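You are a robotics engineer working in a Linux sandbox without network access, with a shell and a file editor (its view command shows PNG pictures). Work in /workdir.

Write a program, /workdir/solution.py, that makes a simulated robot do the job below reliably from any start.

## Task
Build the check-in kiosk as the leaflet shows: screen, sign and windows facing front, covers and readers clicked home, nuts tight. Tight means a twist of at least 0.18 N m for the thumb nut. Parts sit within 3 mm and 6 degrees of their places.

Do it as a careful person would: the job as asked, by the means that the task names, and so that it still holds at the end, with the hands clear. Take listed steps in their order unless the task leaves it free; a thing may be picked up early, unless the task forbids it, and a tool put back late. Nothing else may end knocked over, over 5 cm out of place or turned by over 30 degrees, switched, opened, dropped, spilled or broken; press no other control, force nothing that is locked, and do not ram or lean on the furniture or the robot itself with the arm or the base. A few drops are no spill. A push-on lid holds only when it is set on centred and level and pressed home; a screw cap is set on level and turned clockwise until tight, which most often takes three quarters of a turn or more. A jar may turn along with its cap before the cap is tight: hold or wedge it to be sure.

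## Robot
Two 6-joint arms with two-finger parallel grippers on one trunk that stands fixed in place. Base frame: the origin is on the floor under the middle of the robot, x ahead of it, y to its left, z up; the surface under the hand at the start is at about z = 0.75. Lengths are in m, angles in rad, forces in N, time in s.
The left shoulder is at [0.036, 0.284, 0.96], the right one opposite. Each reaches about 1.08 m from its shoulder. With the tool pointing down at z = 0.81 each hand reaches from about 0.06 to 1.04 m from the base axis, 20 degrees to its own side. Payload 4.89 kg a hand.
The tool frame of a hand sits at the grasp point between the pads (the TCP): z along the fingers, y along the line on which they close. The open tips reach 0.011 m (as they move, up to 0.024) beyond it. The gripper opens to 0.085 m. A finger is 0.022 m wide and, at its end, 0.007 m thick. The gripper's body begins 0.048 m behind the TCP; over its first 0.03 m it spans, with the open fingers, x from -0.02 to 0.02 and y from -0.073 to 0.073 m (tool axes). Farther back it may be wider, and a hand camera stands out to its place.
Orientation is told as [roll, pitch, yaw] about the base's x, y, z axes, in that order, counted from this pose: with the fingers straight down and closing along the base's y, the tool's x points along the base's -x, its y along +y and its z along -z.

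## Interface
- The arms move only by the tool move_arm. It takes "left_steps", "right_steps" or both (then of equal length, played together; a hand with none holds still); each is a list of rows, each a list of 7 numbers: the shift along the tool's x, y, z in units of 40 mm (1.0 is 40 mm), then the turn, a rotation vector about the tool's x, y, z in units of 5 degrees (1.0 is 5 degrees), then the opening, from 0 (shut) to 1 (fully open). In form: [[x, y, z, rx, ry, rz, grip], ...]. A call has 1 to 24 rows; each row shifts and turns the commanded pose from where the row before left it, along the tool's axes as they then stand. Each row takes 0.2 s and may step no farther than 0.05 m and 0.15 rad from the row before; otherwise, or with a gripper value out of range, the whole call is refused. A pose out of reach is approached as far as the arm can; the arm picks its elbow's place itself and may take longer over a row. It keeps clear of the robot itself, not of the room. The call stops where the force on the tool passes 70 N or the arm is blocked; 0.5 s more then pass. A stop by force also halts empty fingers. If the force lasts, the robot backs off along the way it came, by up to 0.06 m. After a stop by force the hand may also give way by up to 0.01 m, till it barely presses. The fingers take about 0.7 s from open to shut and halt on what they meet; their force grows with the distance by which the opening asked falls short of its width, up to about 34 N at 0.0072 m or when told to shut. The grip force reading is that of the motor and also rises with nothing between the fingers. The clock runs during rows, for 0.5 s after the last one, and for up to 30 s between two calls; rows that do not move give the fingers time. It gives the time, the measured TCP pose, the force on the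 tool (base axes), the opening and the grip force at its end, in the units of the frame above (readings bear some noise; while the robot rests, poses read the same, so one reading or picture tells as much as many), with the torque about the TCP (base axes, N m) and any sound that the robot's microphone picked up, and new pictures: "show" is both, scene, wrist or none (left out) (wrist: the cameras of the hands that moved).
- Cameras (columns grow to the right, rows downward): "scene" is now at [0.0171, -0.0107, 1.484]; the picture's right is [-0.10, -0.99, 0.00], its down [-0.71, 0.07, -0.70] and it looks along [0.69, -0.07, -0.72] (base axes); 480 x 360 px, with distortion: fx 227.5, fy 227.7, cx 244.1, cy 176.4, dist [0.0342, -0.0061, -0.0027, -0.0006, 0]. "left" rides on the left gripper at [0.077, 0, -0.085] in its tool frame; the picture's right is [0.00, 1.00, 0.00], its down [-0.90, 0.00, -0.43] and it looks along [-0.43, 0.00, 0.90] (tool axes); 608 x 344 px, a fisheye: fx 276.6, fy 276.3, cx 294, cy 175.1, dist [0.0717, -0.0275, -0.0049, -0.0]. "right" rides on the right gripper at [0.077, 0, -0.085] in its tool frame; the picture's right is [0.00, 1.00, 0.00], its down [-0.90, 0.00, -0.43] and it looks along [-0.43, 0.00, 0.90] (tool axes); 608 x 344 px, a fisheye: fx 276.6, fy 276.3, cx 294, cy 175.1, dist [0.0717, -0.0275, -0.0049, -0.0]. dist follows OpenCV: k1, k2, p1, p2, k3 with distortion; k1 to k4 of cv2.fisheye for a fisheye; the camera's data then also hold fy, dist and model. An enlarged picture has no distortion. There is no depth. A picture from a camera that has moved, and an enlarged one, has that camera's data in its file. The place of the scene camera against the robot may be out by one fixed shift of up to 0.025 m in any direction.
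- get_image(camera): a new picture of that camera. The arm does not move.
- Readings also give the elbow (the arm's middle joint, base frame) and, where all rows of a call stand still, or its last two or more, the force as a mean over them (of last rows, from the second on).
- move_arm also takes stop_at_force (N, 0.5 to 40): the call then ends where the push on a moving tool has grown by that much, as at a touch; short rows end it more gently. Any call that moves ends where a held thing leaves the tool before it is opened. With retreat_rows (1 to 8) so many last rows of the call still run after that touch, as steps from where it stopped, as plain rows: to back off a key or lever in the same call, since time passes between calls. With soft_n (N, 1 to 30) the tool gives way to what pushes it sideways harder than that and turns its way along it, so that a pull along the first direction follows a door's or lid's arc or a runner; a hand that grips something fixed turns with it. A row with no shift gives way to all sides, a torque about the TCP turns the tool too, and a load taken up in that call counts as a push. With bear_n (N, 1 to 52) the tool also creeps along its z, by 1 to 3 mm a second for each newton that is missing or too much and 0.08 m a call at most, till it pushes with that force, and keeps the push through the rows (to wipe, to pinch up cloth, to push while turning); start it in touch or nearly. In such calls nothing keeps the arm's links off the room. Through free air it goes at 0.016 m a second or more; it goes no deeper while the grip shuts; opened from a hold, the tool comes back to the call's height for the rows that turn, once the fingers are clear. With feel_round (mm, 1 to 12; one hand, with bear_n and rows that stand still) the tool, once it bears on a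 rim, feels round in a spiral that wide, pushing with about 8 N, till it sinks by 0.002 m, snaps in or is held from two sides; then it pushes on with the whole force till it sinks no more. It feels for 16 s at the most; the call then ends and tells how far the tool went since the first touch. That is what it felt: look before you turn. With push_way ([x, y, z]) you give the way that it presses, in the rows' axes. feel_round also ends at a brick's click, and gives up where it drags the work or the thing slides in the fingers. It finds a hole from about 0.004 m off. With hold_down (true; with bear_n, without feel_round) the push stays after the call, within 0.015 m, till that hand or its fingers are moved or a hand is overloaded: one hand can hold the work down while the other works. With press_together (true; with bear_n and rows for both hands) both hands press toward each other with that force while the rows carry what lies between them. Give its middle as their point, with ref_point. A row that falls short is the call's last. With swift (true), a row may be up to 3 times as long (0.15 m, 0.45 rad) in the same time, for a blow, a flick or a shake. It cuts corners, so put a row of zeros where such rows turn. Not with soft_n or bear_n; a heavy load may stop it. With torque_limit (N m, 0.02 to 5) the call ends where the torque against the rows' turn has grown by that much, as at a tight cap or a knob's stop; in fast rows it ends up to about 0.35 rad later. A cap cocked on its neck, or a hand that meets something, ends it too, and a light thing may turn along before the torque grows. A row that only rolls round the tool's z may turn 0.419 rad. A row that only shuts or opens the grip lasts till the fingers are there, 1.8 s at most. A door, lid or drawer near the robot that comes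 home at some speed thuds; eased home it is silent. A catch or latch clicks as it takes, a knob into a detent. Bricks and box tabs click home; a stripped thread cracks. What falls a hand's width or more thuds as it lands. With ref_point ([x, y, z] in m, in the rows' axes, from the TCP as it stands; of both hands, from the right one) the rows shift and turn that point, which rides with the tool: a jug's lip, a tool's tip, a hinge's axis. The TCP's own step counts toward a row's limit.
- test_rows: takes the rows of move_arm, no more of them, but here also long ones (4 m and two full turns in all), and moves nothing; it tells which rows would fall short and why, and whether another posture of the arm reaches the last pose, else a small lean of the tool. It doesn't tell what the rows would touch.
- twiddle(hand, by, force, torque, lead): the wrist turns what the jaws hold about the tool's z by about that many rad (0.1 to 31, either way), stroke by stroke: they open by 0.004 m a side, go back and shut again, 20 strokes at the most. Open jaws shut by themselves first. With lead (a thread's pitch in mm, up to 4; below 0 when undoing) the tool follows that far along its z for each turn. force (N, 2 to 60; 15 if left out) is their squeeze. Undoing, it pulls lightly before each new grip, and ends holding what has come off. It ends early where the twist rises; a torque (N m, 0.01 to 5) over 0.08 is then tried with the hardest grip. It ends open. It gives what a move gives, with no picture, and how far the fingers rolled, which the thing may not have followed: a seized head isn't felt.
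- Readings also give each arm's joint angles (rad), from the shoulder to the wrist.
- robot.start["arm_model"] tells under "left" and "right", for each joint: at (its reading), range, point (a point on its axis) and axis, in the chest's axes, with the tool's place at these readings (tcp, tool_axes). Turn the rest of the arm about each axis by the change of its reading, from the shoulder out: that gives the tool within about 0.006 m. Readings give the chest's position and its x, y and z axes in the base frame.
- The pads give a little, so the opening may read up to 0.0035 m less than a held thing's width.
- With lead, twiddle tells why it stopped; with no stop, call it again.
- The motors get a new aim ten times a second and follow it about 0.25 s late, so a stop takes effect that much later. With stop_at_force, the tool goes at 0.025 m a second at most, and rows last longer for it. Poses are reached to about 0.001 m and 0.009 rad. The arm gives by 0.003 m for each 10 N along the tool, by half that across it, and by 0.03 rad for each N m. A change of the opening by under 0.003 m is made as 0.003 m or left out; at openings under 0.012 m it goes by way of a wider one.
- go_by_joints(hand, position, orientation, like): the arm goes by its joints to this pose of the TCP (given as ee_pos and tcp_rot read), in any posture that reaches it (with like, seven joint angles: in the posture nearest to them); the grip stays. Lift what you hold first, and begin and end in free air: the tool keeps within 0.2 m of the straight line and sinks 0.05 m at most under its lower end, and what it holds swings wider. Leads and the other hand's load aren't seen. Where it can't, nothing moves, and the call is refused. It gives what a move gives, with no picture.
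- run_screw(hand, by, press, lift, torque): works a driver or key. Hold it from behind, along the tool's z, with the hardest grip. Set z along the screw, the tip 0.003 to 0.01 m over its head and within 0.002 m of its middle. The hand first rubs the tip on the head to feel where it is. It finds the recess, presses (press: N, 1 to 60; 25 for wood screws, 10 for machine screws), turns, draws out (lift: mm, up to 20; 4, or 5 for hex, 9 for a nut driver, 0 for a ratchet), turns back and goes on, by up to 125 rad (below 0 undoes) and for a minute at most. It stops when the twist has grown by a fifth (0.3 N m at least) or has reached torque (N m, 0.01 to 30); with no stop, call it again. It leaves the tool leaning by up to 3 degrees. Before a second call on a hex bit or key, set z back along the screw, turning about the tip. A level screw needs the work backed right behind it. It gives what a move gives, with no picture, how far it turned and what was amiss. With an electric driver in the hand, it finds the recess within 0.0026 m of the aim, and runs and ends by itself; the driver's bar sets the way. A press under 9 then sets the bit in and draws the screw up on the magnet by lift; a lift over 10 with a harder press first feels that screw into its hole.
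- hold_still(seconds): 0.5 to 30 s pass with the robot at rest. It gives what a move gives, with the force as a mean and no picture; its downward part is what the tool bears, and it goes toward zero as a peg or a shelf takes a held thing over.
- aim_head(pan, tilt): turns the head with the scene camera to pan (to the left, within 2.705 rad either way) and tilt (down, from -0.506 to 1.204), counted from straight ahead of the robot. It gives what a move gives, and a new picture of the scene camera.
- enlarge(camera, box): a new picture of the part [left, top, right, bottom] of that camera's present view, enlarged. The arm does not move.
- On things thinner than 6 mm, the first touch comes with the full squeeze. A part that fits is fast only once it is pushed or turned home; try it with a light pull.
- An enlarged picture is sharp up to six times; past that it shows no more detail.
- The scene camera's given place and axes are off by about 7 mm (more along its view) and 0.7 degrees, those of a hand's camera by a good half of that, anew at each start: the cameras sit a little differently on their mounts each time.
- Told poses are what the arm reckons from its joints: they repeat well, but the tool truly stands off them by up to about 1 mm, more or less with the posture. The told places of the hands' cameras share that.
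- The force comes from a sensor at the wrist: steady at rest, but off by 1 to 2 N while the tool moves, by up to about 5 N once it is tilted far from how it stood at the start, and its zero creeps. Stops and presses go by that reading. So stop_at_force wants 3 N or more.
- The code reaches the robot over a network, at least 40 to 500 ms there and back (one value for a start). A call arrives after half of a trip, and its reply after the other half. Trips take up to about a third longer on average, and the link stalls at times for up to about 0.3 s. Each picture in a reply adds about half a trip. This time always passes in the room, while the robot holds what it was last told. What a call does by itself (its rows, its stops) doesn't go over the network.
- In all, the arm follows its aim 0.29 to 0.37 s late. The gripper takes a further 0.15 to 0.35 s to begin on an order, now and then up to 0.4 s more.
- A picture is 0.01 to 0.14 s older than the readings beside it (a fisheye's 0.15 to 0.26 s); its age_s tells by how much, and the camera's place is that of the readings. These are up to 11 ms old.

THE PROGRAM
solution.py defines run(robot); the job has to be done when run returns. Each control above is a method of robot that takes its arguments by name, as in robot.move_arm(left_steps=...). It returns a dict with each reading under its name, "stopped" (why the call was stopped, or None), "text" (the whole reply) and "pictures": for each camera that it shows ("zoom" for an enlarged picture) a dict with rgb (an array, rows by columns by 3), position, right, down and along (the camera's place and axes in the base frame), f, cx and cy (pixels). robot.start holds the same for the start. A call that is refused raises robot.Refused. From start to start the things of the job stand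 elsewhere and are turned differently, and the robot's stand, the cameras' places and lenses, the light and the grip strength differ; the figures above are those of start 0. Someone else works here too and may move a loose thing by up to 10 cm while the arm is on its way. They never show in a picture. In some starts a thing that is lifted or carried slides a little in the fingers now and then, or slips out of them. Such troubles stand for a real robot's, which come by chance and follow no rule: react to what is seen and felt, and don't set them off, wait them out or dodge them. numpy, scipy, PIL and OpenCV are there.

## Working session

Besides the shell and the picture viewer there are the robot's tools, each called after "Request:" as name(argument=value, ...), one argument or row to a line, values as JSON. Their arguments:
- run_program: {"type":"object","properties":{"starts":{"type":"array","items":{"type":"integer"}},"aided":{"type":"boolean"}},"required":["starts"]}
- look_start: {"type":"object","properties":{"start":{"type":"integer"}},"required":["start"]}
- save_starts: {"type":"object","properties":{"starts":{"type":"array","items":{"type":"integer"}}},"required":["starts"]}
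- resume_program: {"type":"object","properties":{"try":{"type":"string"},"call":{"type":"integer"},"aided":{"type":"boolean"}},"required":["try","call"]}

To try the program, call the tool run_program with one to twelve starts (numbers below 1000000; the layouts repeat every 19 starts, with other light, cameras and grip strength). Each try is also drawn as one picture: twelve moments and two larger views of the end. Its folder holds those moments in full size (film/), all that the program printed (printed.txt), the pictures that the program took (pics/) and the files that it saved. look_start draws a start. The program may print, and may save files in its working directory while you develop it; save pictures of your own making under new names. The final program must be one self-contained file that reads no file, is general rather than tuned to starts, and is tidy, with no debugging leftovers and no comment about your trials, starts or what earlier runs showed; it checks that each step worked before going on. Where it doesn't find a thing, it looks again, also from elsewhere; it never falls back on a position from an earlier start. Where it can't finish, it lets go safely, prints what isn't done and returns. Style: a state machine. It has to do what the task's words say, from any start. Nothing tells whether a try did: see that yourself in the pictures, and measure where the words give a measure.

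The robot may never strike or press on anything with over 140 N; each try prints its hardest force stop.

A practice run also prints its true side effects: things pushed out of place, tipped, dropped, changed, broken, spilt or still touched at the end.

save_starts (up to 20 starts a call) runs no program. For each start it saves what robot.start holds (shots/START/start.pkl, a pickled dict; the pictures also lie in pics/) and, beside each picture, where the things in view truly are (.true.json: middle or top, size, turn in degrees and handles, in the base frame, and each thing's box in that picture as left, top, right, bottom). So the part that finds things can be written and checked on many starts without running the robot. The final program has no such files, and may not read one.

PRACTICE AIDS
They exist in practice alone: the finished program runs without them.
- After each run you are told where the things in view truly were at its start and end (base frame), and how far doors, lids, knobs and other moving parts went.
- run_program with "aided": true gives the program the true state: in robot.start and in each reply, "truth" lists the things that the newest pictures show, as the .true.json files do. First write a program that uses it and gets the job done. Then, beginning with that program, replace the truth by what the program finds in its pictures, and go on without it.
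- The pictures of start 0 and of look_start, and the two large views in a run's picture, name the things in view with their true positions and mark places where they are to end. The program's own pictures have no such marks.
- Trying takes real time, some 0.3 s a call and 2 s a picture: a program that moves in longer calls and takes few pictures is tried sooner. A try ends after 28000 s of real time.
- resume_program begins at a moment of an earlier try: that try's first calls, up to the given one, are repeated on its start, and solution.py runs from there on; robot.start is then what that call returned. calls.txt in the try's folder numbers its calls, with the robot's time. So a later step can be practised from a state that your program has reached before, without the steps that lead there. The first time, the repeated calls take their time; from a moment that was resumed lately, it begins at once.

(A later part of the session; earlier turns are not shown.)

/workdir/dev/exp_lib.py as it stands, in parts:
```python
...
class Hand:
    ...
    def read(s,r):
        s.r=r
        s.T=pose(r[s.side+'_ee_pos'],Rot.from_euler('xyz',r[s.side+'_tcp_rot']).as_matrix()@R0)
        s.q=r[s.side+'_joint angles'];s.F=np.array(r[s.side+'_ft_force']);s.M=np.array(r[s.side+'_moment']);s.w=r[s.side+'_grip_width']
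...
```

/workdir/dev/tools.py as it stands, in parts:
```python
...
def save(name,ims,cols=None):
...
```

View /workdir/v/a.png

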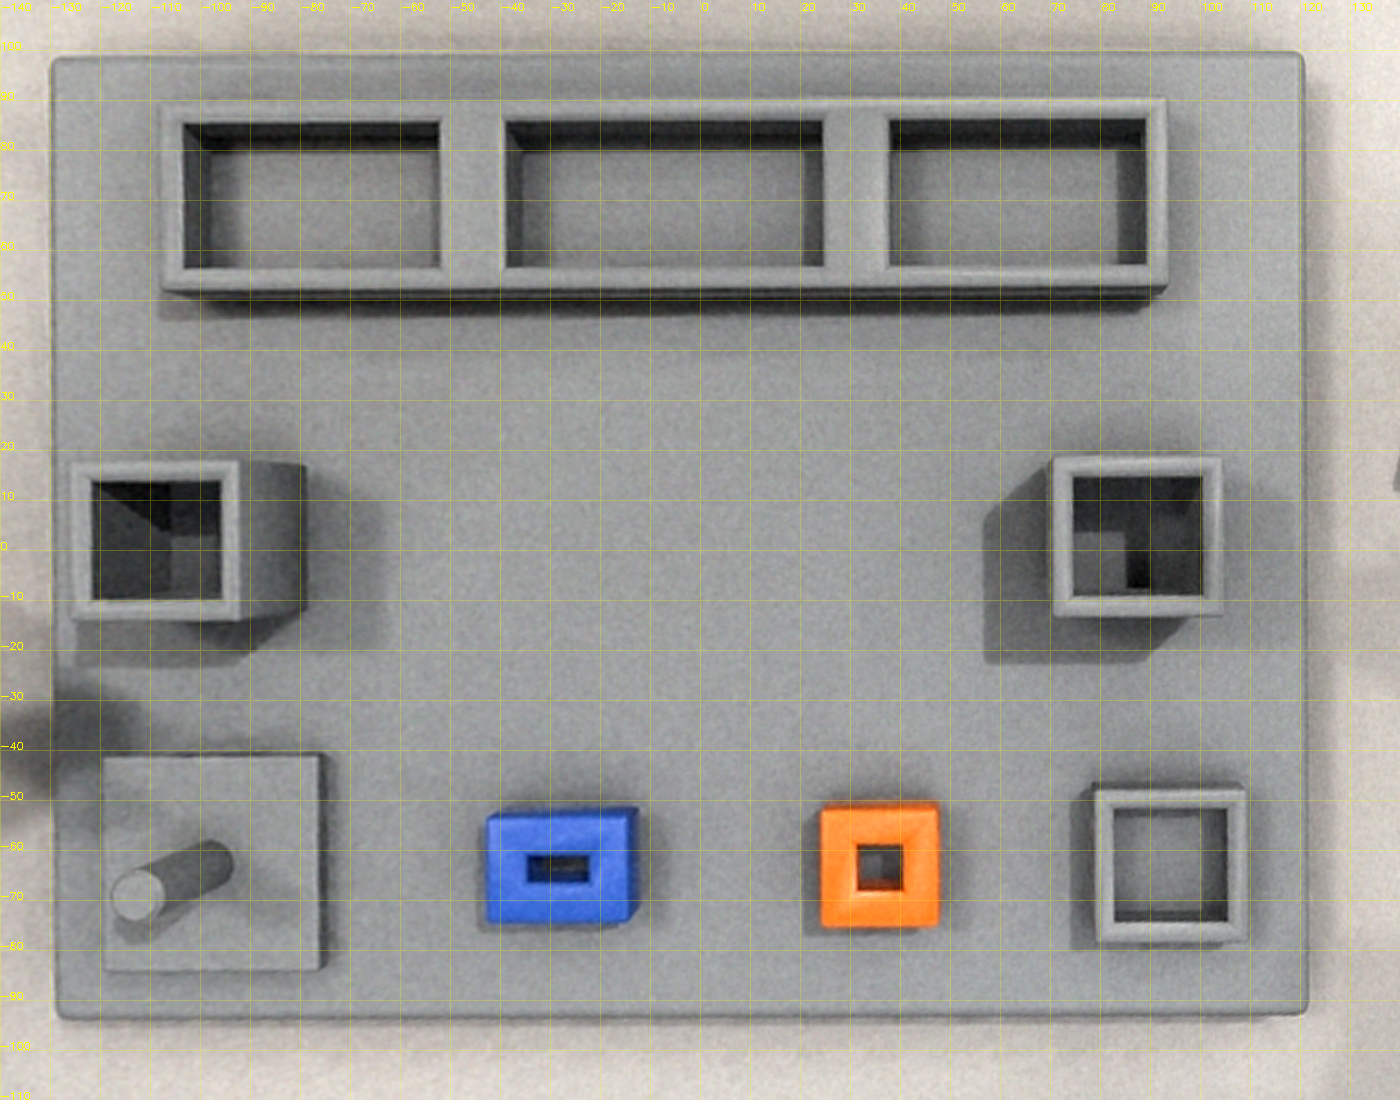

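```bash
cd /workdir; cat runs/005_start1/printed.txt; python3 - <<'E'
import sys; sys.path.insert(0,'dev')
from tools import *
P=pickle.load(open('runs/005_start1/pics.pkl','rb'))
from collections import defaultdict
D=defaultdict(list)
for p in P: D[p['tag']].append(p)
print({k:len(v) for k,v in D.items()})
g=lambda t,i,s=400:cv2.resize(np.clip(D[t][i]['rgb']*1.25,0,255).astype('u1'),(s,s),interpolation=cv2.INTER_AREA)
save('a',[g('post',0),g('post',2),g('post',3),g('postfoot',3),g('sill',0),g('sill',1),g('sill',3),g('rail',0),g('rail',1),g('rail',3),g('sign',1),g('sign',3),g('lboard',1),g('lboard',4),g('hand',0),g('hand',1)],4)
save('b',[g('blue',1),g('blue',2),g('blue',4),g('teal',1),g('teal',4),g('nut',1),g('holder',0),g('holder',1),g('stylus',1),g('orange',0),g('orange',2),g('orange',3),g('roll',1),g('block',1),g('b_orange',1),g('b_spin',1)],4)
E
```

```text
{'base': 7, 'b_holder': 7, 'b_orange': 7, 'b_blue': 7, 'b_spin': 7, 'b_post': 7, 'b_tray': 7, 'rboard': 6, 'blue': 6, 'teal': 6, 'nut': 6, 'holder': 6, 'stylus': 6, 'orange': 5, 'roll': 4, 'block': 4, 'lboard': 6, 'post': 6, 'postfoot': 6, 'sill': 6, 'rail': 6, 'sign': 6, 'lbase': 6, 'hand': 2}
```

View /workdir/v/a.png

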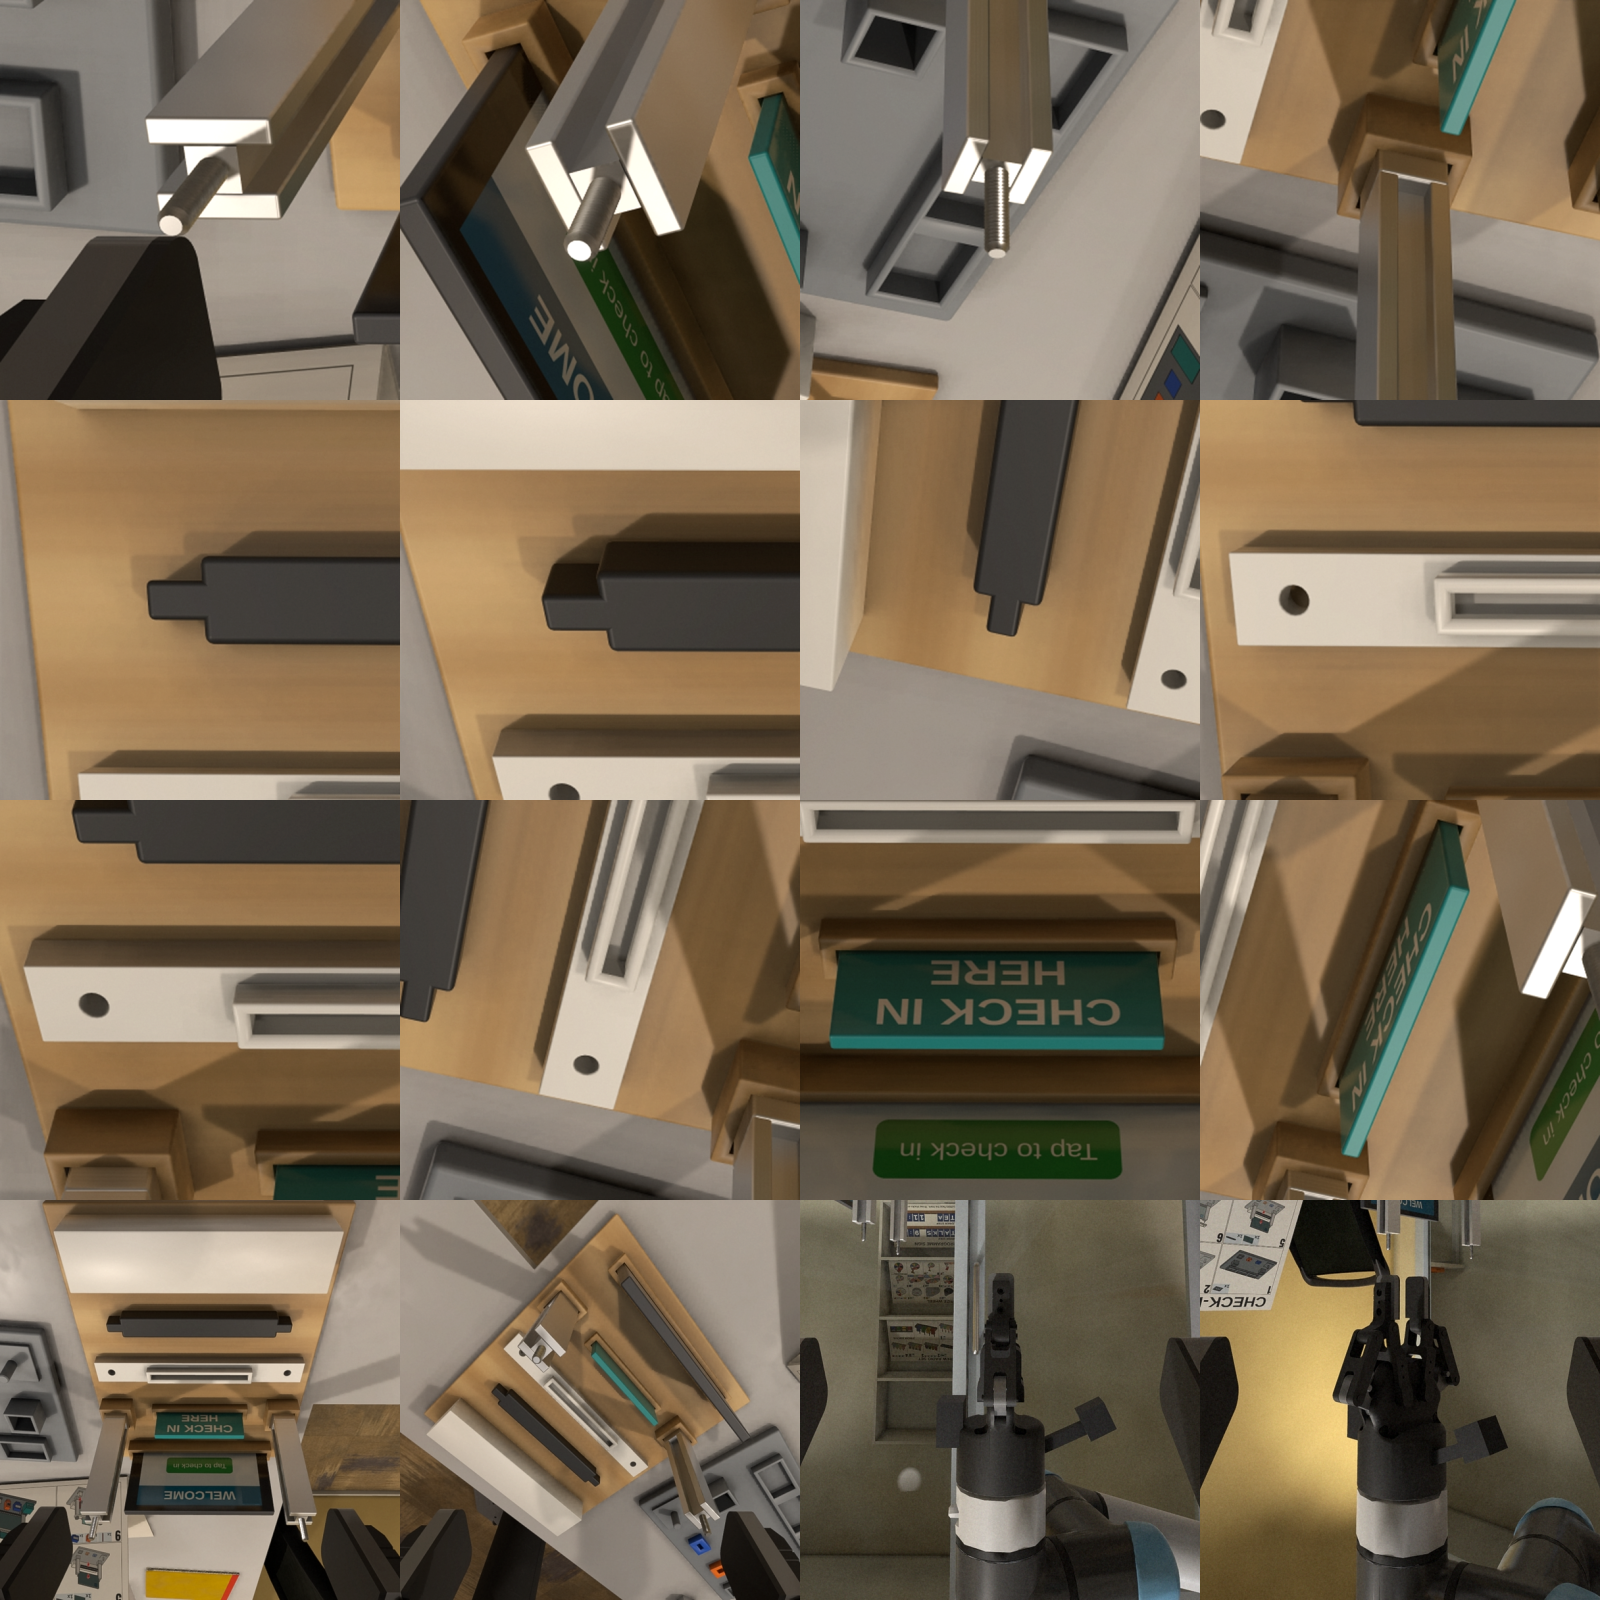

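View /workdir/v/b.png

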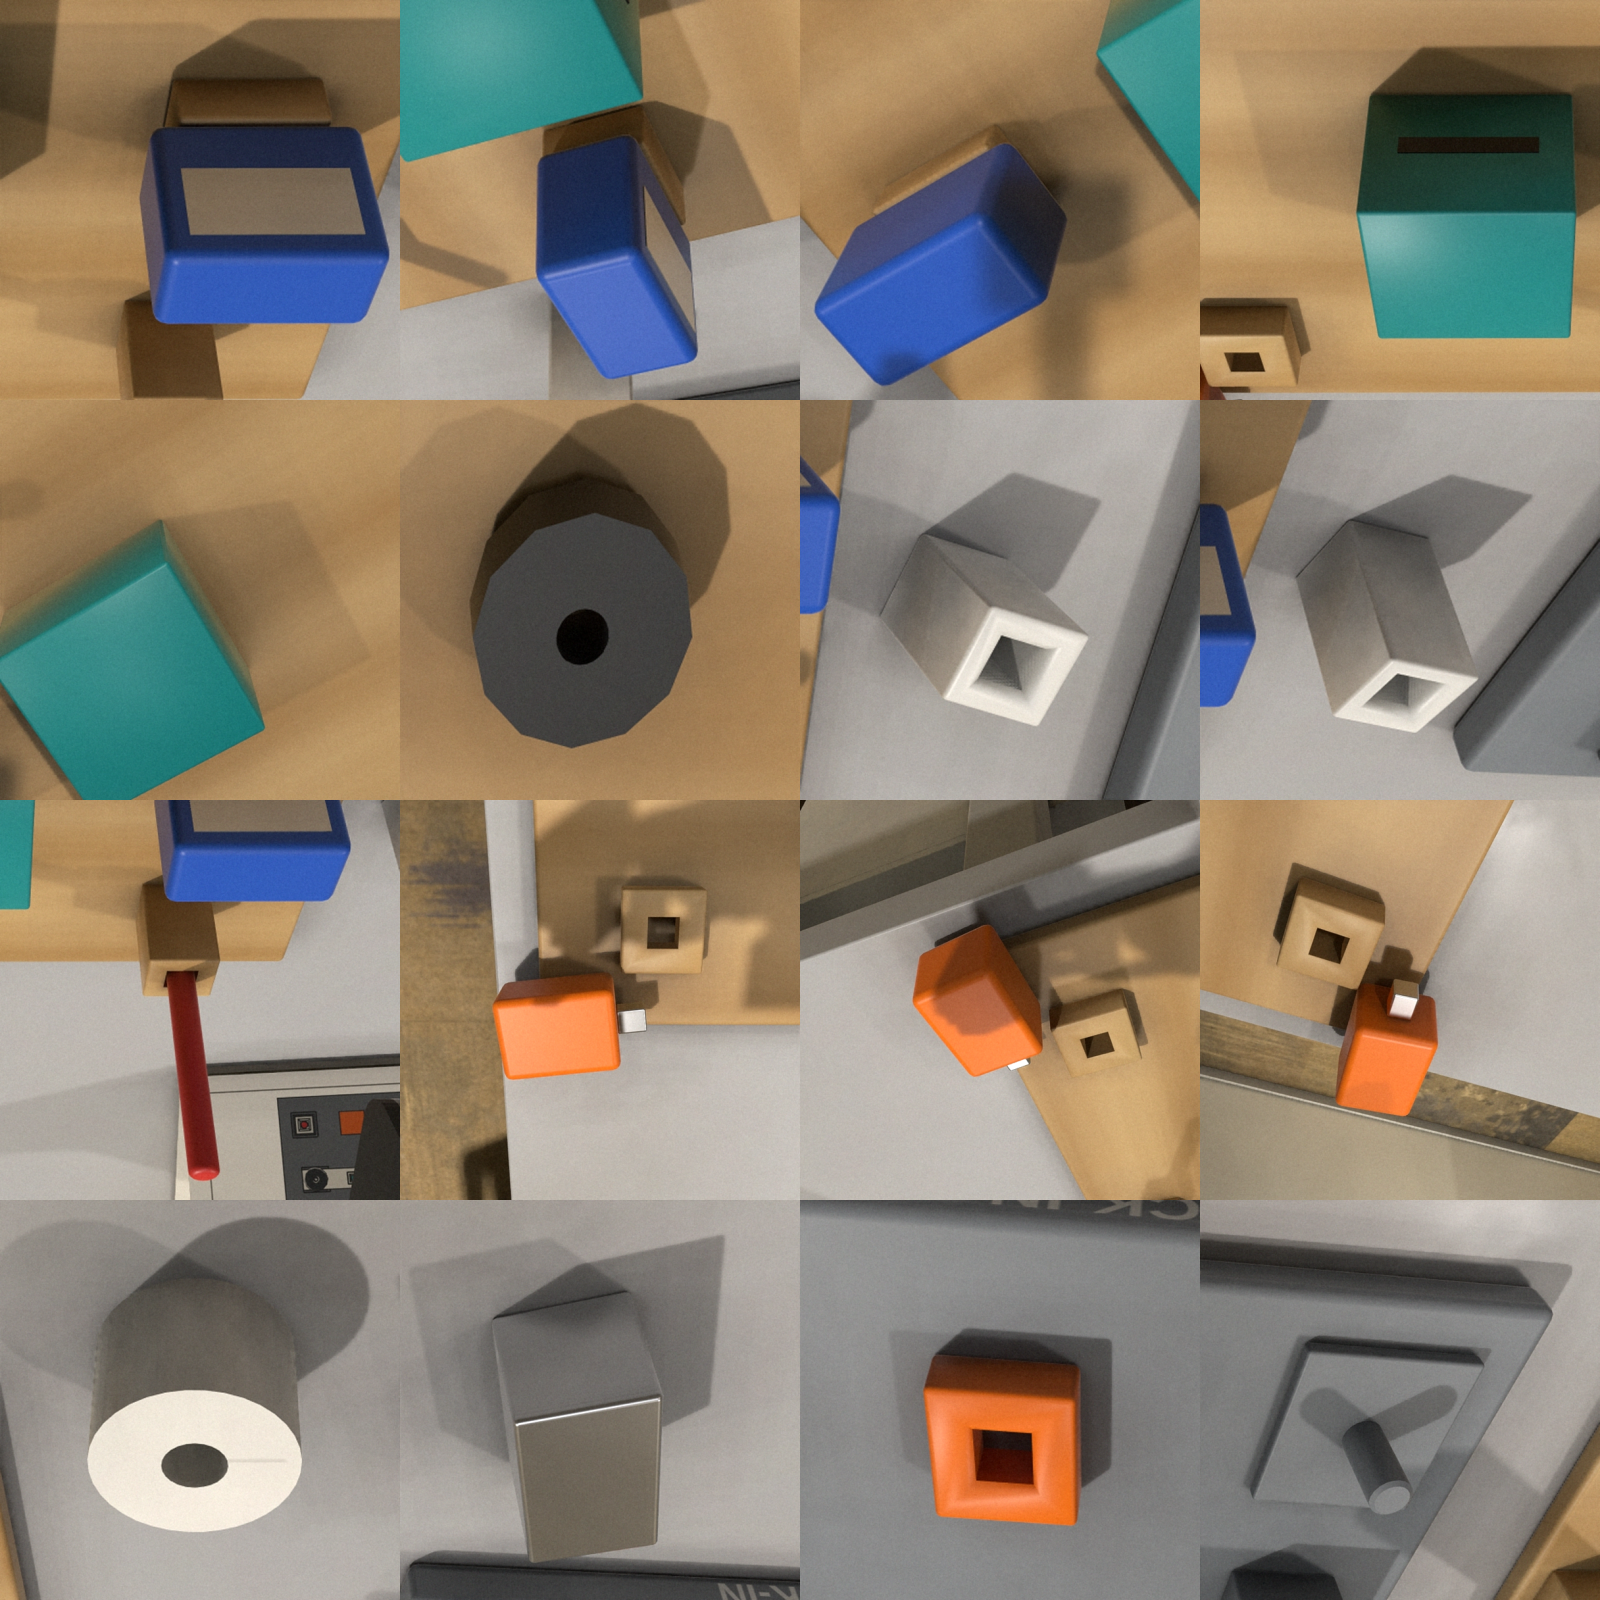

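```bash
cd /workdir
mkdir -p src; cat > src/a_geom.py <<'E'
"""Builds the check-in kiosk from its leaflet.

The parts are found and followed by fitting their edge models to enlarged hand-camera
pictures. A planner picks a grasp that is free at both ends of each move, and lays a part
down in between where it has to be turned over. A state machine takes each part through
look, grasp, carry, fit and check.
"""
import itertools

import cv2
import numpy as np
from scipy.spatial.transform import Rotation

# ---------------------------------------------------------------- geometry

X, Y, Z = np.eye(3)
MM = 1e-3
TABLE = 0.75
BOARD = 0.009
FINGERS_DOWN = np.diag([-1.0, 1.0, -1.0])
inv = np.linalg.inv
norm = np.linalg.norm


def rot(vector):
    return Rotation.from_rotvec(vector).as_matrix()


def rotvec(matrix):
    return Rotation.from_matrix(matrix).as_rotvec()


def unit(v):
    v = np.asarray(v, float)
    return v / np.maximum(norm(v, axis=-1, keepdims=True), 1e-12)


def pose(place=(0, 0, 0), axes=np.eye(3)):
    T = np.eye(4)
    T[:3, :3], T[:3, 3] = axes, place
    return T


def turned(axis, degrees):
    return pose(axes=rot(axis * np.radians(degrees)))


def shifted(T, by):
    return pose(T[:3, 3] + by, T[:3, :3])


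def apply(T, points):
    return np.asarray(points, float) @ T[:3, :3].T + T[:3, 3]


def heading(T):
    return np.arctan2(T[1, 0], T[0, 0])


def angle(a, b):
    return np.arctan2(norm(np.cross(a, b)), a @ b)


def swing(a, b):
    """Rotation vector of the shortest turn from direction a to direction b."""
    return unit(np.cross(a, b)) * angle(a, b)


def gap(A, B):
    """Distance and angle between two poses."""
    return norm(A[:3, 3] - B[:3, 3]), norm(rotvec(A[:3, :3].T @ B[:3, :3]))


class Boxes:
    """A set of oriented boxes."""

    def __init__(self, mid=(), half=(), axes=None):
        self.mid = np.reshape(mid, (-1, 3)).astype(float)
        self.half = np.reshape(half, (-1, 3)).astype(float)
        self.axes = np.tile(np.eye(3), (len(self.mid), 1, 1)) if axes is None else axes

    def __len__(self):
        return len(self.mid)

    def __getitem__(self, which):
        return Boxes(self.mid[which], self.half[which], self.axes[which].reshape(-1, 3, 3))

    def __add__(self, other):
        return Boxes(np.r_[self.mid, other.mid], np.r_[self.half, other.half],
                     np.r_[self.axes, other.axes])

    def at(self, T):
        return Boxes(apply(T, self.mid), self.half, T[:3, :3] @ self.axes)

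    def corners(self):
        signs = np.array(list(itertools.product((-1, 1), repeat=3)))
        reach = np.einsum("bij,bcj->bci", self.axes, self.half[:, None] * signs)
        return (self.mid[:, None] + reach).reshape(-1, 3)

    def depth(self, points):
        """How far each point lies inside each box (below zero: outside)."""
        local = np.einsum("bji,pbj->pbi", self.axes, points[:, None] - self.mid)
        return (self.half - np.abs(local)).min(2)

    def hide(self, points, eye):
        """For each point and box, whether the box lies between the point and the eye."""
        start = np.einsum("bji,bj->bi", self.axes, eye - self.mid)
        ray = ((points - eye) @ self.axes).transpose(1, 0, 2)
        ray[np.abs(ray) < 1e-9] = 1e-9
        half = self.half - 0.4 * MM
        a, b = (-half - start) / ray, (half - start) / ray
        enter, leave = np.minimum(a, b).max(2), np.maximum(a, b).min(2)
        return (enter < leave) & (enter < 1) & (leave > 0)

    def clearance(self, other, far=0.03):
        """Smallest gap to the other boxes by separating axes (below zero: they overlap)."""
        apart = other.mid[None] - self.mid[:, None]
        span, other_span = (np.einsum("bij,bj->bi", np.abs(s.axes), s.half) for s in (self, other))
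        i, j = np.nonzero((np.abs(apart) - span[:, None] - other_span).max(2) < far)
        if not len(i):
            return far
        A, B = self.axes[i].transpose(0, 2, 1), other.axes[j].transpose(0, 2, 1)
        ways = np.concatenate([A, B, np.cross(A[:, :, None], B[:, None]).reshape(-1, 9, 3)], 1)
        length = norm(ways, axis=2)
        gaps = (np.abs(ways @ apart[i, j][..., None])
                - np.abs(ways @ self.axes[i]) @ self.half[i][..., None]
                - np.abs(ways @ other.axes[j]) @ other.half[j][..., None])[..., 0]
        gaps = np.where(length > 0.01, gaps / np.maximum(length, 0.01), -1.0)
        return min(far, gaps.max(1).min())


class Shape:
    """A thing's solids and the edges that a camera sees of it, written in millimetres.

    Each edge sample holds the centre of its rounding, its direction, the normals of the two
    faces that meet there, the rounding's radius and the solid that it belongs to.
    """

    def __init__(self, spacing=4.0):
        self.spacing = spacing
        self.solids = Boxes()
        self.samples = np.zeros((0, 14))

    def _add(self, centre, along, first, second, radius):
        centre = np.atleast_2d(centre)
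        columns = [np.broadcast_to(v, centre.shape) for v in (centre * MM, along, first, second)]
        extra = np.tile([radius * MM, len(self.solids) - 1], (len(centre), 1))
        self.samples = np.r_[self.samples, np.hstack(columns + [extra])]

    def _spread(self, length):
        count = max(2, round(length / self.spacing))
        return ((np.arange(count) + 0.5) / count - 0.5)[:, None] * (length - min(2, length / 3))

    def _solid(self, wide, deep, z, at):
        half = np.array([wide, deep, z[1] - z[0]]) / 2
        mid = np.array([*at, (z[0] + z[1]) / 2])
        self.solids += Boxes(mid * MM, half * MM)
        return mid, half

    def block(self, wide, deep, z, at=(0, 0), bevel=0.6):
        mid, half = self._solid(wide, deep, z, at)
        for k, a, b in itertools.product(range(3), (-1, 1), (-1, 1)):
            first, second = a * np.eye(3)[k - 1], b * np.eye(3)[k - 2]
            centre = mid + (first + second) * (half - bevel)
            along = np.eye(3)[k]
            self._add(centre + self._spread(2 * half[k]) * along, along, first, second, bevel)
        return self

    def rod(self, across, z, at=(0, 0), bevel=0.0):
        mid, half = self._solid(across, across, z, at)
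        for way in (Z, -Z):
            self._add(mid + self._spread(2 * half[2]) * Z, way, 0 * Z, 0 * Z, across / 2)
            out = self._spokes(across)
            centre = mid + way * (half[2] - bevel) + out * (across / 2 - bevel)
            self._add(centre, np.cross(Z, out), way, out, bevel)
        return self

    def _spokes(self, across):
        count = max(12, round(np.pi * across / self.spacing))
        turn = np.arange(count) * 2 * np.pi / count
        return np.c_[np.cos(turn), np.sin(turn), 0 * turn]

    def square(self, wide, deep, at, facing=Z):
        """A window, or the rim of a hole, on the last solid."""
        across = np.cross(facing, X)
        for way, other, length, width in ((X, across, wide, deep), (across, X, deep, wide)):
            for side in (-0.5, 0.5):
                centre = at + side * width * other + self._spread(length) * way
                self._add(centre, way, facing, facing, 0)
        return self

    def circle(self, across, at, facing=Z):
        out = self._spokes(across)
        self._add(at + out * across / 2, np.cross(Z, out), facing, facing, 0)
        return self

    def done(self):
        """Drops the edges that are buried in, or flush with, another solid."""
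        centre, _, first, second, radius, owner = self._columns()
        others = np.arange(len(self.solids)) != owner[:, None]
        corner = centre + (first + second) * radius[:, None]
        covered = [((self.solids.depth(corner + (a * first + b * second) * 0.1 * MM) > 0)
                    & others).any(1) for a, b in ((1, 1), (1, -1), (-1, 1))]
        self.samples = self.samples[covered[0] == (covered[1] | covered[2])]
        self.samples = self.samples[~(covered[1] & covered[2])[covered[0] == (covered[1] | covered[2])]]
        corners = self.solids.corners()
        self.low, self.high = corners.min(0), corners.max(0)
        self.mid, self.size = (self.low + self.high) / 2, self.high - self.low
        return self

    def _columns(self):
        s = self.samples
        return s[:, 0:3], s[:, 3:6], s[:, 6:9], s[:, 9:12], s[:, 12], s[:, 13].astype(int)

    def outline(self, eye):
        """Points and directions of the edges seen from the eye, all in the thing's own frame."""
        centre, along, first, second, radius, owner = self._columns()
        view = unit(eye - centre)
        a, b = (first * view).sum(1), (second * view).sum(1)
        bulge = first + second
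        side = unit(np.cross(along, view))
        side[(side * bulge).sum(1) < 0] *= -1
        points = centre + radius[:, None] * np.where(((a > 0) & (b > 0))[:, None], unit(bulge), side)
        seen = ((np.maximum(a, b) > 0.2) | ~bulge.any(1)) & (np.abs((along * view).sum(1)) < 0.96)
        index = np.flatnonzero(seen)
        if len(self.solids) > 1:
            probe = points[index] + bulge[index] * radius[index, None] * 0.4
            hidden = self.solids.hide(probe, eye)
            hidden[np.arange(len(index)), owner[index]] = False
            index = index[~hidden.any(1)]
        return points[index], along[index], index
E
cat > src/c_vision.py <<'E'


# ---------------------------------------------------------------- edge fitting

def camera_pose(picture):
    u, _, vt = np.linalg.svd(np.array([picture["right"], picture["down"], picture["along"]]).T)
    return pose(picture["position"], u @ vt)


def sample(image, u, v):
    return cv2.remap(image, u.astype(np.float32), v.astype(np.float32), cv2.INTER_LINEAR,
                     borderMode=cv2.BORDER_REPLICATE)


class View:
    """An enlarged picture, with where it was taken from and what stood in front of it."""

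    def __init__(self, picture, told, mount, fingers):
        self.rgb = np.ascontiguousarray(picture["rgb"], np.uint8)
        self.f, self.centre = picture["f"], np.array([picture["cx"], picture["cy"]]) - PIXEL_MIDDLE
        self.told, self.mount, self.fingers = told, mount, fingers
        self.size = np.array(self.rgb.shape[1::-1])
        self._soft = {}

    @property
    def pose(self):
        return self.told @ self.mount

    def soft(self, blur):
        """The picture's logarithm, blurred by about so many pixels."""
        level = int(np.clip(np.round(np.log2(max(blur, 0.1) / 0.8)), 0, 3))
        if level not in self._soft:
            image = np.log(self.rgb.astype(np.float32) + 30)
            self._soft[level] = cv2.GaussianBlur(image, (0, 0), 0.8 * 2 ** level)
        return self._soft[level]

    def forget(self):
        self._soft = {}

    def project(self, points):
        T = self.pose
        local = (points - T[:3, 3]) @ T[:3, :3]
        depth = np.maximum(local[..., 2], 1e-3)
        return self.f * local[..., :2] / depth[..., None] + self.centre, depth

    def shows(self, points, others=None):
        pixels, _ = self.project(points)
        seen = ((pixels > 4) & (pixels < self.size - 5)).all(1)
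        blockers = self.fingers if others is None else self.fingers + others
        if len(blockers) and seen.any():
            seen[seen] = ~blockers.hide(points[seen], self.pose[:3, 3]).any(1)
        return seen

    def trace(self, points, along, reach):
        """Looks across each model edge for the picture's edge.

        Gives the edge's normal in the picture, the found edge's place along that normal, and
        its strength from 0 to 1.
        """
        pixels, depth = self.project(points)
        way = unit(self.project(points + along * MM)[0] - pixels)
        normal = way[:, ::-1] * (1, -1)
        step = max(reach * self.f / np.median(depth) / 9, 0.6)
        ticks = np.arange(-11, 12)
        stretch = max(step, min(3.0, 0.6 * MM * self.f / np.median(depth)), 1.2)
        grid = (pixels[:, None, None] + normal[:, None, None] * (ticks * step)[:, None, None]
                + way[:, None, None] * (np.arange(-2, 3) * stretch)[:, None])
        grid = grid.reshape(len(points), -1, 2)
        patch = sample(self.soft(0.8 * step), grid[..., 0], grid[..., 1]).reshape(-1, len(ticks), 5, 3)
        slope = patch[:, 2:] - patch[:, :-2]
        mean = slope.mean(2)
        slant = norm(slope[:, :, 3:].mean(2) - slope[:, :, :2].mean(2), axis=2)
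        rise = norm(mean, axis=2)
        peak = (rise[:, 1:-1] >= rise[:, :-2]) & (rise[:, 1:-1] > rise[:, 2:])
        clean = np.maximum(rise - 0.5 * slant, 0)[:, 1:-1] ** 2
        strength = peak * clean / (clean + FAINT ** 2)
        nearness = np.exp(-0.5 * (ticks[2:-2] / 6.0) ** 2)
        best = (strength * (0.15 + rise[:, 1:-1]) ** 0.5 * nearness).argmax(1)
        rows = np.arange(len(points))
        a, b, c = (rise[rows, best + k] for k in range(3))
        offset = ticks[2:-2][best] + np.clip(0.5 * (a - c) / np.minimum(a - 2 * b + c, -1e-9), -1, 1)
        return normal, (normal * pixels).sum(1) + offset * step, strength[rows, best]

    def misses(self, points, normal, found):
        """How far, in metres, the found edges lie off the points, and which way that is."""
        pixels, depth = self.project(points)
        flat = (pixels - self.centre) / self.f
        way = np.c_[normal, -(normal * flat).sum(1)] @ self.pose[:3, :3].T
        return (found - (normal * pixels).sum(1)) * depth / self.f, way


PIXEL_MIDDLE = 0.5
FAINT = 0.04


def match(shape, T, view, reach, others=None):
    """The shape's edges at pose T paired with the edges of one view."""
    points, along, index = shape.outline(apply(inv(T), view.pose[:3, 3]))
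    seen = view.shows(apply(T, points), others)
    if seen.sum() < 3:
        return None
    points, along = points[seen], along[seen]
    return (points, *view.trace(apply(T, points), along @ T[:3, :3].T, reach), index[seen])
E
cat > dev/models0.py <<'E'
def base_shape():
    s=Shape(5).block(260,200,(0,12),bevel=1.5)
    s.block(201,38,(12,22),(0,68),bevel=1)
    for x,w in((-70,51),(0,63),(70,51)): s.square(w,29,(x,68,21))
    for x in(-96,96): s.block(32,30,(12,45),(x,0),bevel=1).square(25,23,(x,0,43.5))
    s.block(44,44,(12,16),(-94,-66),bevel=.8).rod(10,(16,44),(-94,-66),bevel=.8)
    s.block(29,22,(12,22),(-22,-66),bevel=1).square(12.6,5.6,(-22,-66,20))
    s.block(24,24,(12,22),(42,-66),bevel=1).square(9,9,(42,-66,20))
    s.block(30,30,(12,22),(98,-66),bevel=1).square(23,23,(98,-66,21))
    return s.done()
E
cat > dev/meas.py <<'E'
import sys; sys.path.insert(0,'/workdir/dev')
import pickle
from tools import save,ortho
from collections import defaultdict
for f in['src/a_geom.py','src/c_vision.py','dev/models0.py']: exec(open('/workdir/'+f).read())
np.set_printoptions(precision=2,suppress=True,linewidth=200)
NOM=pose([0.077,0,-0.0837],np.array([[0,-0.9018,-0.4322],[1,0,0],[0,-0.4322,0.9018]]))
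def fingers(w):
    tip=0.011+np.sqrt(0.0575**2-(0.037-(0.085-w)/2)**2)-0.044
    return Boxes([[0,s*(w/2+0.007),tip-0.02] for s in(1,-1)]+[[0,s*(w/2+0.015),tip-0.05] for s in(1,-1)],[[0.0125,0.008,0.022]]*2+[[0.02,0.02,0.025]]*2)
def mk(p,mount,use='cam'):
    told=camera_pose(p) if use=='cam' else p['tool']@NOM
    v=View(p,told,mount,fingers(p['w']).at(p['tool']));v.p=p;return v
def draw(v,items,gain=1.3,reach=None):
    im=np.clip(v.rgb*gain,0,255).astype('u1')
    for shape,T in items:
        pts,_,_=shape.outline(apply(inv(T),v.pose[:3,3]));P=apply(T,pts);P=P[v.shows(P)]
        for u in v.project(P)[0]: cv2.circle(im,tuple(np.round(u*8).astype(int)),10,(0,255,0),-1,cv2.LINE_AA,3)
    return im
def bundle(shape,T,views,reaches,mounts=(),dims=False,free=(1,1,1,0,0,1),perview=0,verbose=True,fscale=False):
    """joint fit of the pose, the mounts, optionally the face places"""
    c,al,n1,n2,r,ow=shape._columns();corner=c+(n1+n2)*r[:,None]
    keys={}
    cols=np.full((len(c),3),-1)
    if dims:
      for i in range(len(c)):
        mark=(n1[i]==n2[i]).all() and n1[i].any()
        rod=not n1[i].any() or np.abs(al[i]).max()<0.9999 or (np.abs(n2[i]).max()<0.9999)
        for k in range(3):
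            if abs(al[i,k])<0.01 and not rod: cols[i,k]=keys.setdefault((ow[i],'m' if mark else 'b','xyz'[k],round(corner[i,k]*1e3,2)),len(keys))
            elif rod and (k<2 or n1[i].any()): cols[i,k]=keys.setdefault((ow[i],'c' if mark else 'r','xyz'[k],round(corner[i,k]*1e3,2) if k==2 else 0),len(keys))
    nm=len(mounts);n=6+6*nm+len(keys)+1+6*len(views)*bool(perview);x=np.zeros(n)
    for reach in reaches:
        H=np.zeros((n,n));g=np.zeros(n);allr=[]
        for vi,v in enumerate(views):
            m=match(shape,T,v,reach*MM)
            if m is None: continue
            pts,nrm,found,st,idx=m;P=apply(T,pts);e,way=v.misses(P,nrm,found)
            J=np.zeros((len(e),n));J[:,:3]=way;J[:,3:6]=np.cross(P-T[:3,3],way)
            C=v.pose
            Jc=np.c_[-way@C[:3,:3],-np.cross(P-C[:3,3],way)@C[:3,:3]]
            for k,M in enumerate(mounts):
                if v.mount is M: J[:,6+6*k:12+6*k]=Jc
            if dims:
                wl=way@T[:3,:3]
                for k in range(3):
                    ok=cols[idx,k]>=0;J[np.flatnonzero(ok),6+6*nm+cols[idx,k][ok]]=wl[ok,k]
            if fscale:
                px,dp=v.project(P);J[:,6+6*nm+len(keys)]=((px-v.centre)*nrm).sum(1)*dp/v.f
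            if perview: o=7+6*nm+len(keys)+6*vi;J[:,o:o+6]=Jc
            w=st/(1+(e/(0.3*reach*MM))**2)**2/(0.3*MM)**2
            H+=J.T@(J*w[:,None]);g+=J.T@(w*e);allr.append((np.sqrt((w*e*e).sum()/w.sum())*1e3,(st*(abs(e)<0.5*MM)).mean()))
        pr=np.r_[np.where(np.array(free)>0,1.,1e14),np.tile([1/.01**2]*3+[1/.02**2]*3,nm),np.full(len(keys),1/(1*MM)**2),1.]
        if perview: pr=np.r_[pr,np.tile([1/(perview*MM)**2]*3+[1/(perview*2e-3)**2]*3,len(views))*30];o=7+6*nm+len(keys);g[o:]-=pr[o:]*x[o:]
        d=np.linalg.solve(H+np.diag(pr),g);x+=d
        T=pose(T[:3,3]+d[:3],rot(d[3:6])@T[:3,:3])
        for k,M in enumerate(mounts): M[:]=M@pose(d[6+6*k:9+6*k],rot(d[9+6*k:12+6*k]))
        if dims:
            for k in range(3):
                ok=cols[:,k]>=0;shape.samples[ok,k]+=d[6+6*nm+cols[ok,k]]
        for vi,v in enumerate(views):
            v.f*=1+d[6+6*nm+len(keys)]
            if perview: o=7+6*nm+len(keys)+6*vi;v.told=v.told@pose(d[o:o+3],rot(d[o+3:o+6]))
    if verbose:
        print('T',T[:3,3]*1e3,np.degrees(Rotation.from_matrix(T[:3,:3]).as_euler('xyz')),'rms,score',np.array(allr).mean(0),'f',x[6+6*nm+len(keys)].round(4))
        for M in mounts: print(' mount',M[:3,3]*1e3,np.degrees(rotvec(M[:3,:3])))
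        if perview: print(x[7+6*nm+len(keys):].reshape(-1,6)*[1e3,1e3,1e3,57.3,57.3,57.3])
        if dims:
            out=defaultdict(list)
            for k,i in sorted(keys.items()):
                if H[6+6*nm+i,6+6*nm+i]>3/(0.3*MM)**2: out[k[:2]].append('%s %g>%.2f'%(k[2],k[3],k[3]+x[6+6*nm+i]*1e3))
            for k,v in out.items(): print('  ',int(k[0]),k[1],' | '.join(v))
    return T
def load(f):
    D=defaultdict(list)
    for p in pickle.load(open(f,'rb')): D[p['tag']].append(p)
    return D
E
cat > dev/m1.py <<'E'
exec(open('/workdir/dev/meas.py').read())
D=load('runs/005_start1/pics.pkl')
for use in['cam','tool']:
    MR,ML=np.eye(4),np.eye(4)
    V=[mk(p,MR,use) for p in D['base']];W=[mk(p,ML,use) for p in D['lbase']]
    s=base_shape();T=pose([0.702,0.069,0.75],rot(Z*np.radians(-95)))
    T=bundle(s,T,V+W,[10,10,8,8,6,6,4,4,3,3,2,2],[MR,ML])
    T=bundle(s,T,V+W,[3,3,2,2,1.5,1.5,1,1],[MR,ML],dims=True,perview=0.5)
save('a',[draw(v,[(s,T)]) for v in V[:2]])
E
python3 dev/m1.py
```

```text
T [703.35  67.93 749.86] [ -0.     0.   -95.44] rms,score [0.42 0.31] f 0.0
 mount [ 2.36  3.42 -0.01] [ 1.3  -0.14  0.05]
 mount [ 4.02  2.04 -2.26] [-0.23 -0.83  0.17]
T [703.22  67.91 750.18] [ -0.     0.   -94.57] rms,score [0.18 0.47] f 0.0
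 mount [ 1.59  2.48 -0.46] [ 1.17  0.13 -0.53]
 mount [ 1.98  2.78 -3.08] [-0.15 -0.33 -0.52]
[[-0.36 -0.14 -0.22  0.01 -0.02 -0.  ]
 [-0.26  0.07  0.01 -0.01 -0.02 -0.01]
 [-0.17 -0.11  0.04  0.01 -0.01  0.  ]
 [-0.24 -0.03  0.08 -0.   -0.02 -0.  ]
 [ 0.05 -0.2   0.09  0.02  0.   -0.  ]
 [ 0.73  0.27 -0.14 -0.02  0.05  0.01]
 [ 0.26  0.15  0.13 -0.01  0.02 -0.  ]
 [ 0.12 -0.05  0.16  0.01  0.01 -0.  ]
 [ 0.29 -0.2  -0.03  0.01  0.02  0.01]
 [-0.17 -0.17 -0.03  0.01 -0.01 -0.  ]
 [-0.25 -0.21 -0.01  0.02 -0.02 -0.01]
 [-0.27  0.24 -0.14 -0.02 -0.02 -0.01]
 [ 0.29  0.4   0.06 -0.03  0.02  0.01]]
   0 b x -130>-130.25 | x 130>130.30 | y -100>-99.99 | y 100>100.20 | z 0>-1.49 | z 12>11.32
   1 b x -100.5>-100.32 | x 100.5>100.16 | y 49>49.35 | y 87>87.23 | z 12>12.19 | z 22>23.06
   1 m x -95.5>-95.84 | x -44.5>-44.71 | x -31.5>-31.72 | x 31.5>31.62 | x 44.5>44.56 | x 95.5>95.89 | y 53.5>53.54 | y 82.5>82.85 | z 21>22.28
   2 b x -112>-112.99 | x -80>-79.79 | y -15>-15.10 | y 15>14.38 | z 12>11.90 | z 45>44.89
   2 m x -108.5>-107.89 | x -83.5>-83.29 | y -11.5>-11.04 | y 11.5>10.82 | z 43.5>43.93
   3 b x 80>80.70 | x 112>113.42 | y -15>-14.64 | y 15>14.78 | z 45>44.00
   3 m x 83.5>84.56 | x 108.5>108.32 | y -11.5>-10.81 | y 11.5>11.11 | z 43.5>42.98
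   4 b x -116>-116.13 | x -72>-72.40 | y -88>-87.70 | y -44>-44.20 | z 12>11.51 | z 16>15.85
   5 b x -99>-99.14 | x -89>-89.84 | y -61>-61.70
   5 r x 0>-0.40 | y 0>0.03 | z 44>44.13
   6 b x -36.5>-36.30 | x -7.5>-7.97 | y -77>-76.82 | y -55>-55.40 | z 12>11.80 | z 22>22.75
   6 m x -28.3>-28.30 | x -15.7>-15.91 | y -68.8>-68.71 | y -63.2>-63.35 | z 20>21.67
   7 b x 30>30.37 | x 54>53.78 | y -78>-77.79 | y -54>-54.36 | z 12>11.94 | z 22>22.56
   7 m x 37.5>37.56 | x 46.5>46.75 | y -70.5>-70.70 | y -61.5>-61.48 | z 20>21.63
   8 b x 83>84.61 | x 113>111.97 | y -81>-81.35 | y -51>-50.75 | z 12>11.48 | z 22>21.01
   8 m x 86.5>85.17 | x 109.5>109.47 | y -77.5>-77.33 | y -54.5>-54.53 | z 21>20.74
T [702.61  69.36 750.13] [ -0.     0.   -94.63] rms,score [0.38 0.37] f 0.0
 mount [-0.67  1.38  0.88] [ 0.86  0.5  -0.12]
 mount [ 1.99  1.44 -2.4 ] [-0.25 -0.33 -0.44]
T [702.68  69.25 750.12] [ -0.    0.  -94.5] rms,score [0.17 0.48] f 0.0
 mount [-0.72  1.14  1.27] [ 0.85  0.5  -0.22]
 mount [ 1.62  2.45 -1.84] [-0.05 -0.24 -0.53]
[[ 0.03 -0.02 -0.13  0.    0.    0.  ]
 [ 0.11  0.13  0.1  -0.01  0.01 -0.  ]
 [ 0.01 -0.18 -0.21  0.02  0.    0.  ]
 [-0.19  0.03  0.08 -0.01 -0.02 -0.  ]
 [-0.02  0.09  0.12 -0.   -0.    0.  ]
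 [ 0.12 -0.01  0.07 -0.    0.01 -0.  ]
 [-0.05 -0.04 -0.04  0.   -0.    0.  ]
 [-0.1  -0.04  0.07  0.   -0.01  0.  ]
 [-0.03 -0.36 -0.12  0.02 -0.    0.01]
 [ 0.12  0.19  0.08 -0.01  0.01 -0.01]
 [-0.05 -0.07 -0.06  0.01 -0.01 -0.  ]
 [ 0.05  0.13 -0.05 -0.01  0.01 -0.01]
 [ 0.    0.14  0.08 -0.01  0.    0.  ]]
   0 b x -130>-129.87 | x 130>129.90 | y -100>-99.98 | y 100>99.80 | z 0>-1.29 | z 12>11.39
   1 b x -100.5>-100.01 | x 100.5>99.80 | y 49>49.19 | y 87>86.87 | z 22>22.77
   1 m x -95.5>-95.41 | x -44.5>-44.53 | x -31.5>-31.48 | x 31.5>31.42 | x 44.5>44.42 | x 95.5>95.51 | y 53.5>53.29 | y 82.5>82.52 | z 21>22.51
   2 b x -112>-111.42 | x -80>-79.54 | y -15>-14.84 | y 15>14.44 | z 45>45.22
   2 m x -108.5>-107.60 | x -83.5>-82.56 | y -11.5>-10.89 | y 11.5>10.83 | z 43.5>43.18
   3 b x 80>79.81 | x 112>112.61 | y -15>-14.47 | y 15>14.60 | z 45>43.91
   3 m x 108.5>108.06 | y -11.5>-10.83 | y 11.5>11.00 | z 43.5>43.13
   4 b x -116>-115.83 | x -72>-72.10 | y -88>-87.66 | y -44>-44.18 | z 16>16.12
   5 b x -99>-98.08 | x -89>-89.31
   5 r x 0>-0.04 | y 0>0.00
   6 b x -36.5>-36.10 | x -7.5>-7.80 | y -77>-76.74 | y -55>-55.36 | z 12>12.07 | z 22>22.78
   6 m x -28.3>-28.17 | x -15.7>-15.84 | y -68.8>-68.61 | y -63.2>-63.30 | z 20>21.82
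   7 b x 30>30.28 | x 54>53.72 | y -78>-77.69 | y -54>-54.32 | z 12>12.27 | z 22>22.75
   7 m x 37.5>37.42 | x 46.5>46.62 | y -70.5>-70.58 | y -61.5>-61.37 | z 20>21.83
   8 b x 83>82.57 | x 113>111.52 | y -81>-81.18 | y -51>-50.66 | z 12>11.82 | z 22>21.12
   8 m x 86.5>85.45 | x 109.5>109.18 | y -77.5>-77.30 | y -54.5>-54.51 | z 21>20.74
```

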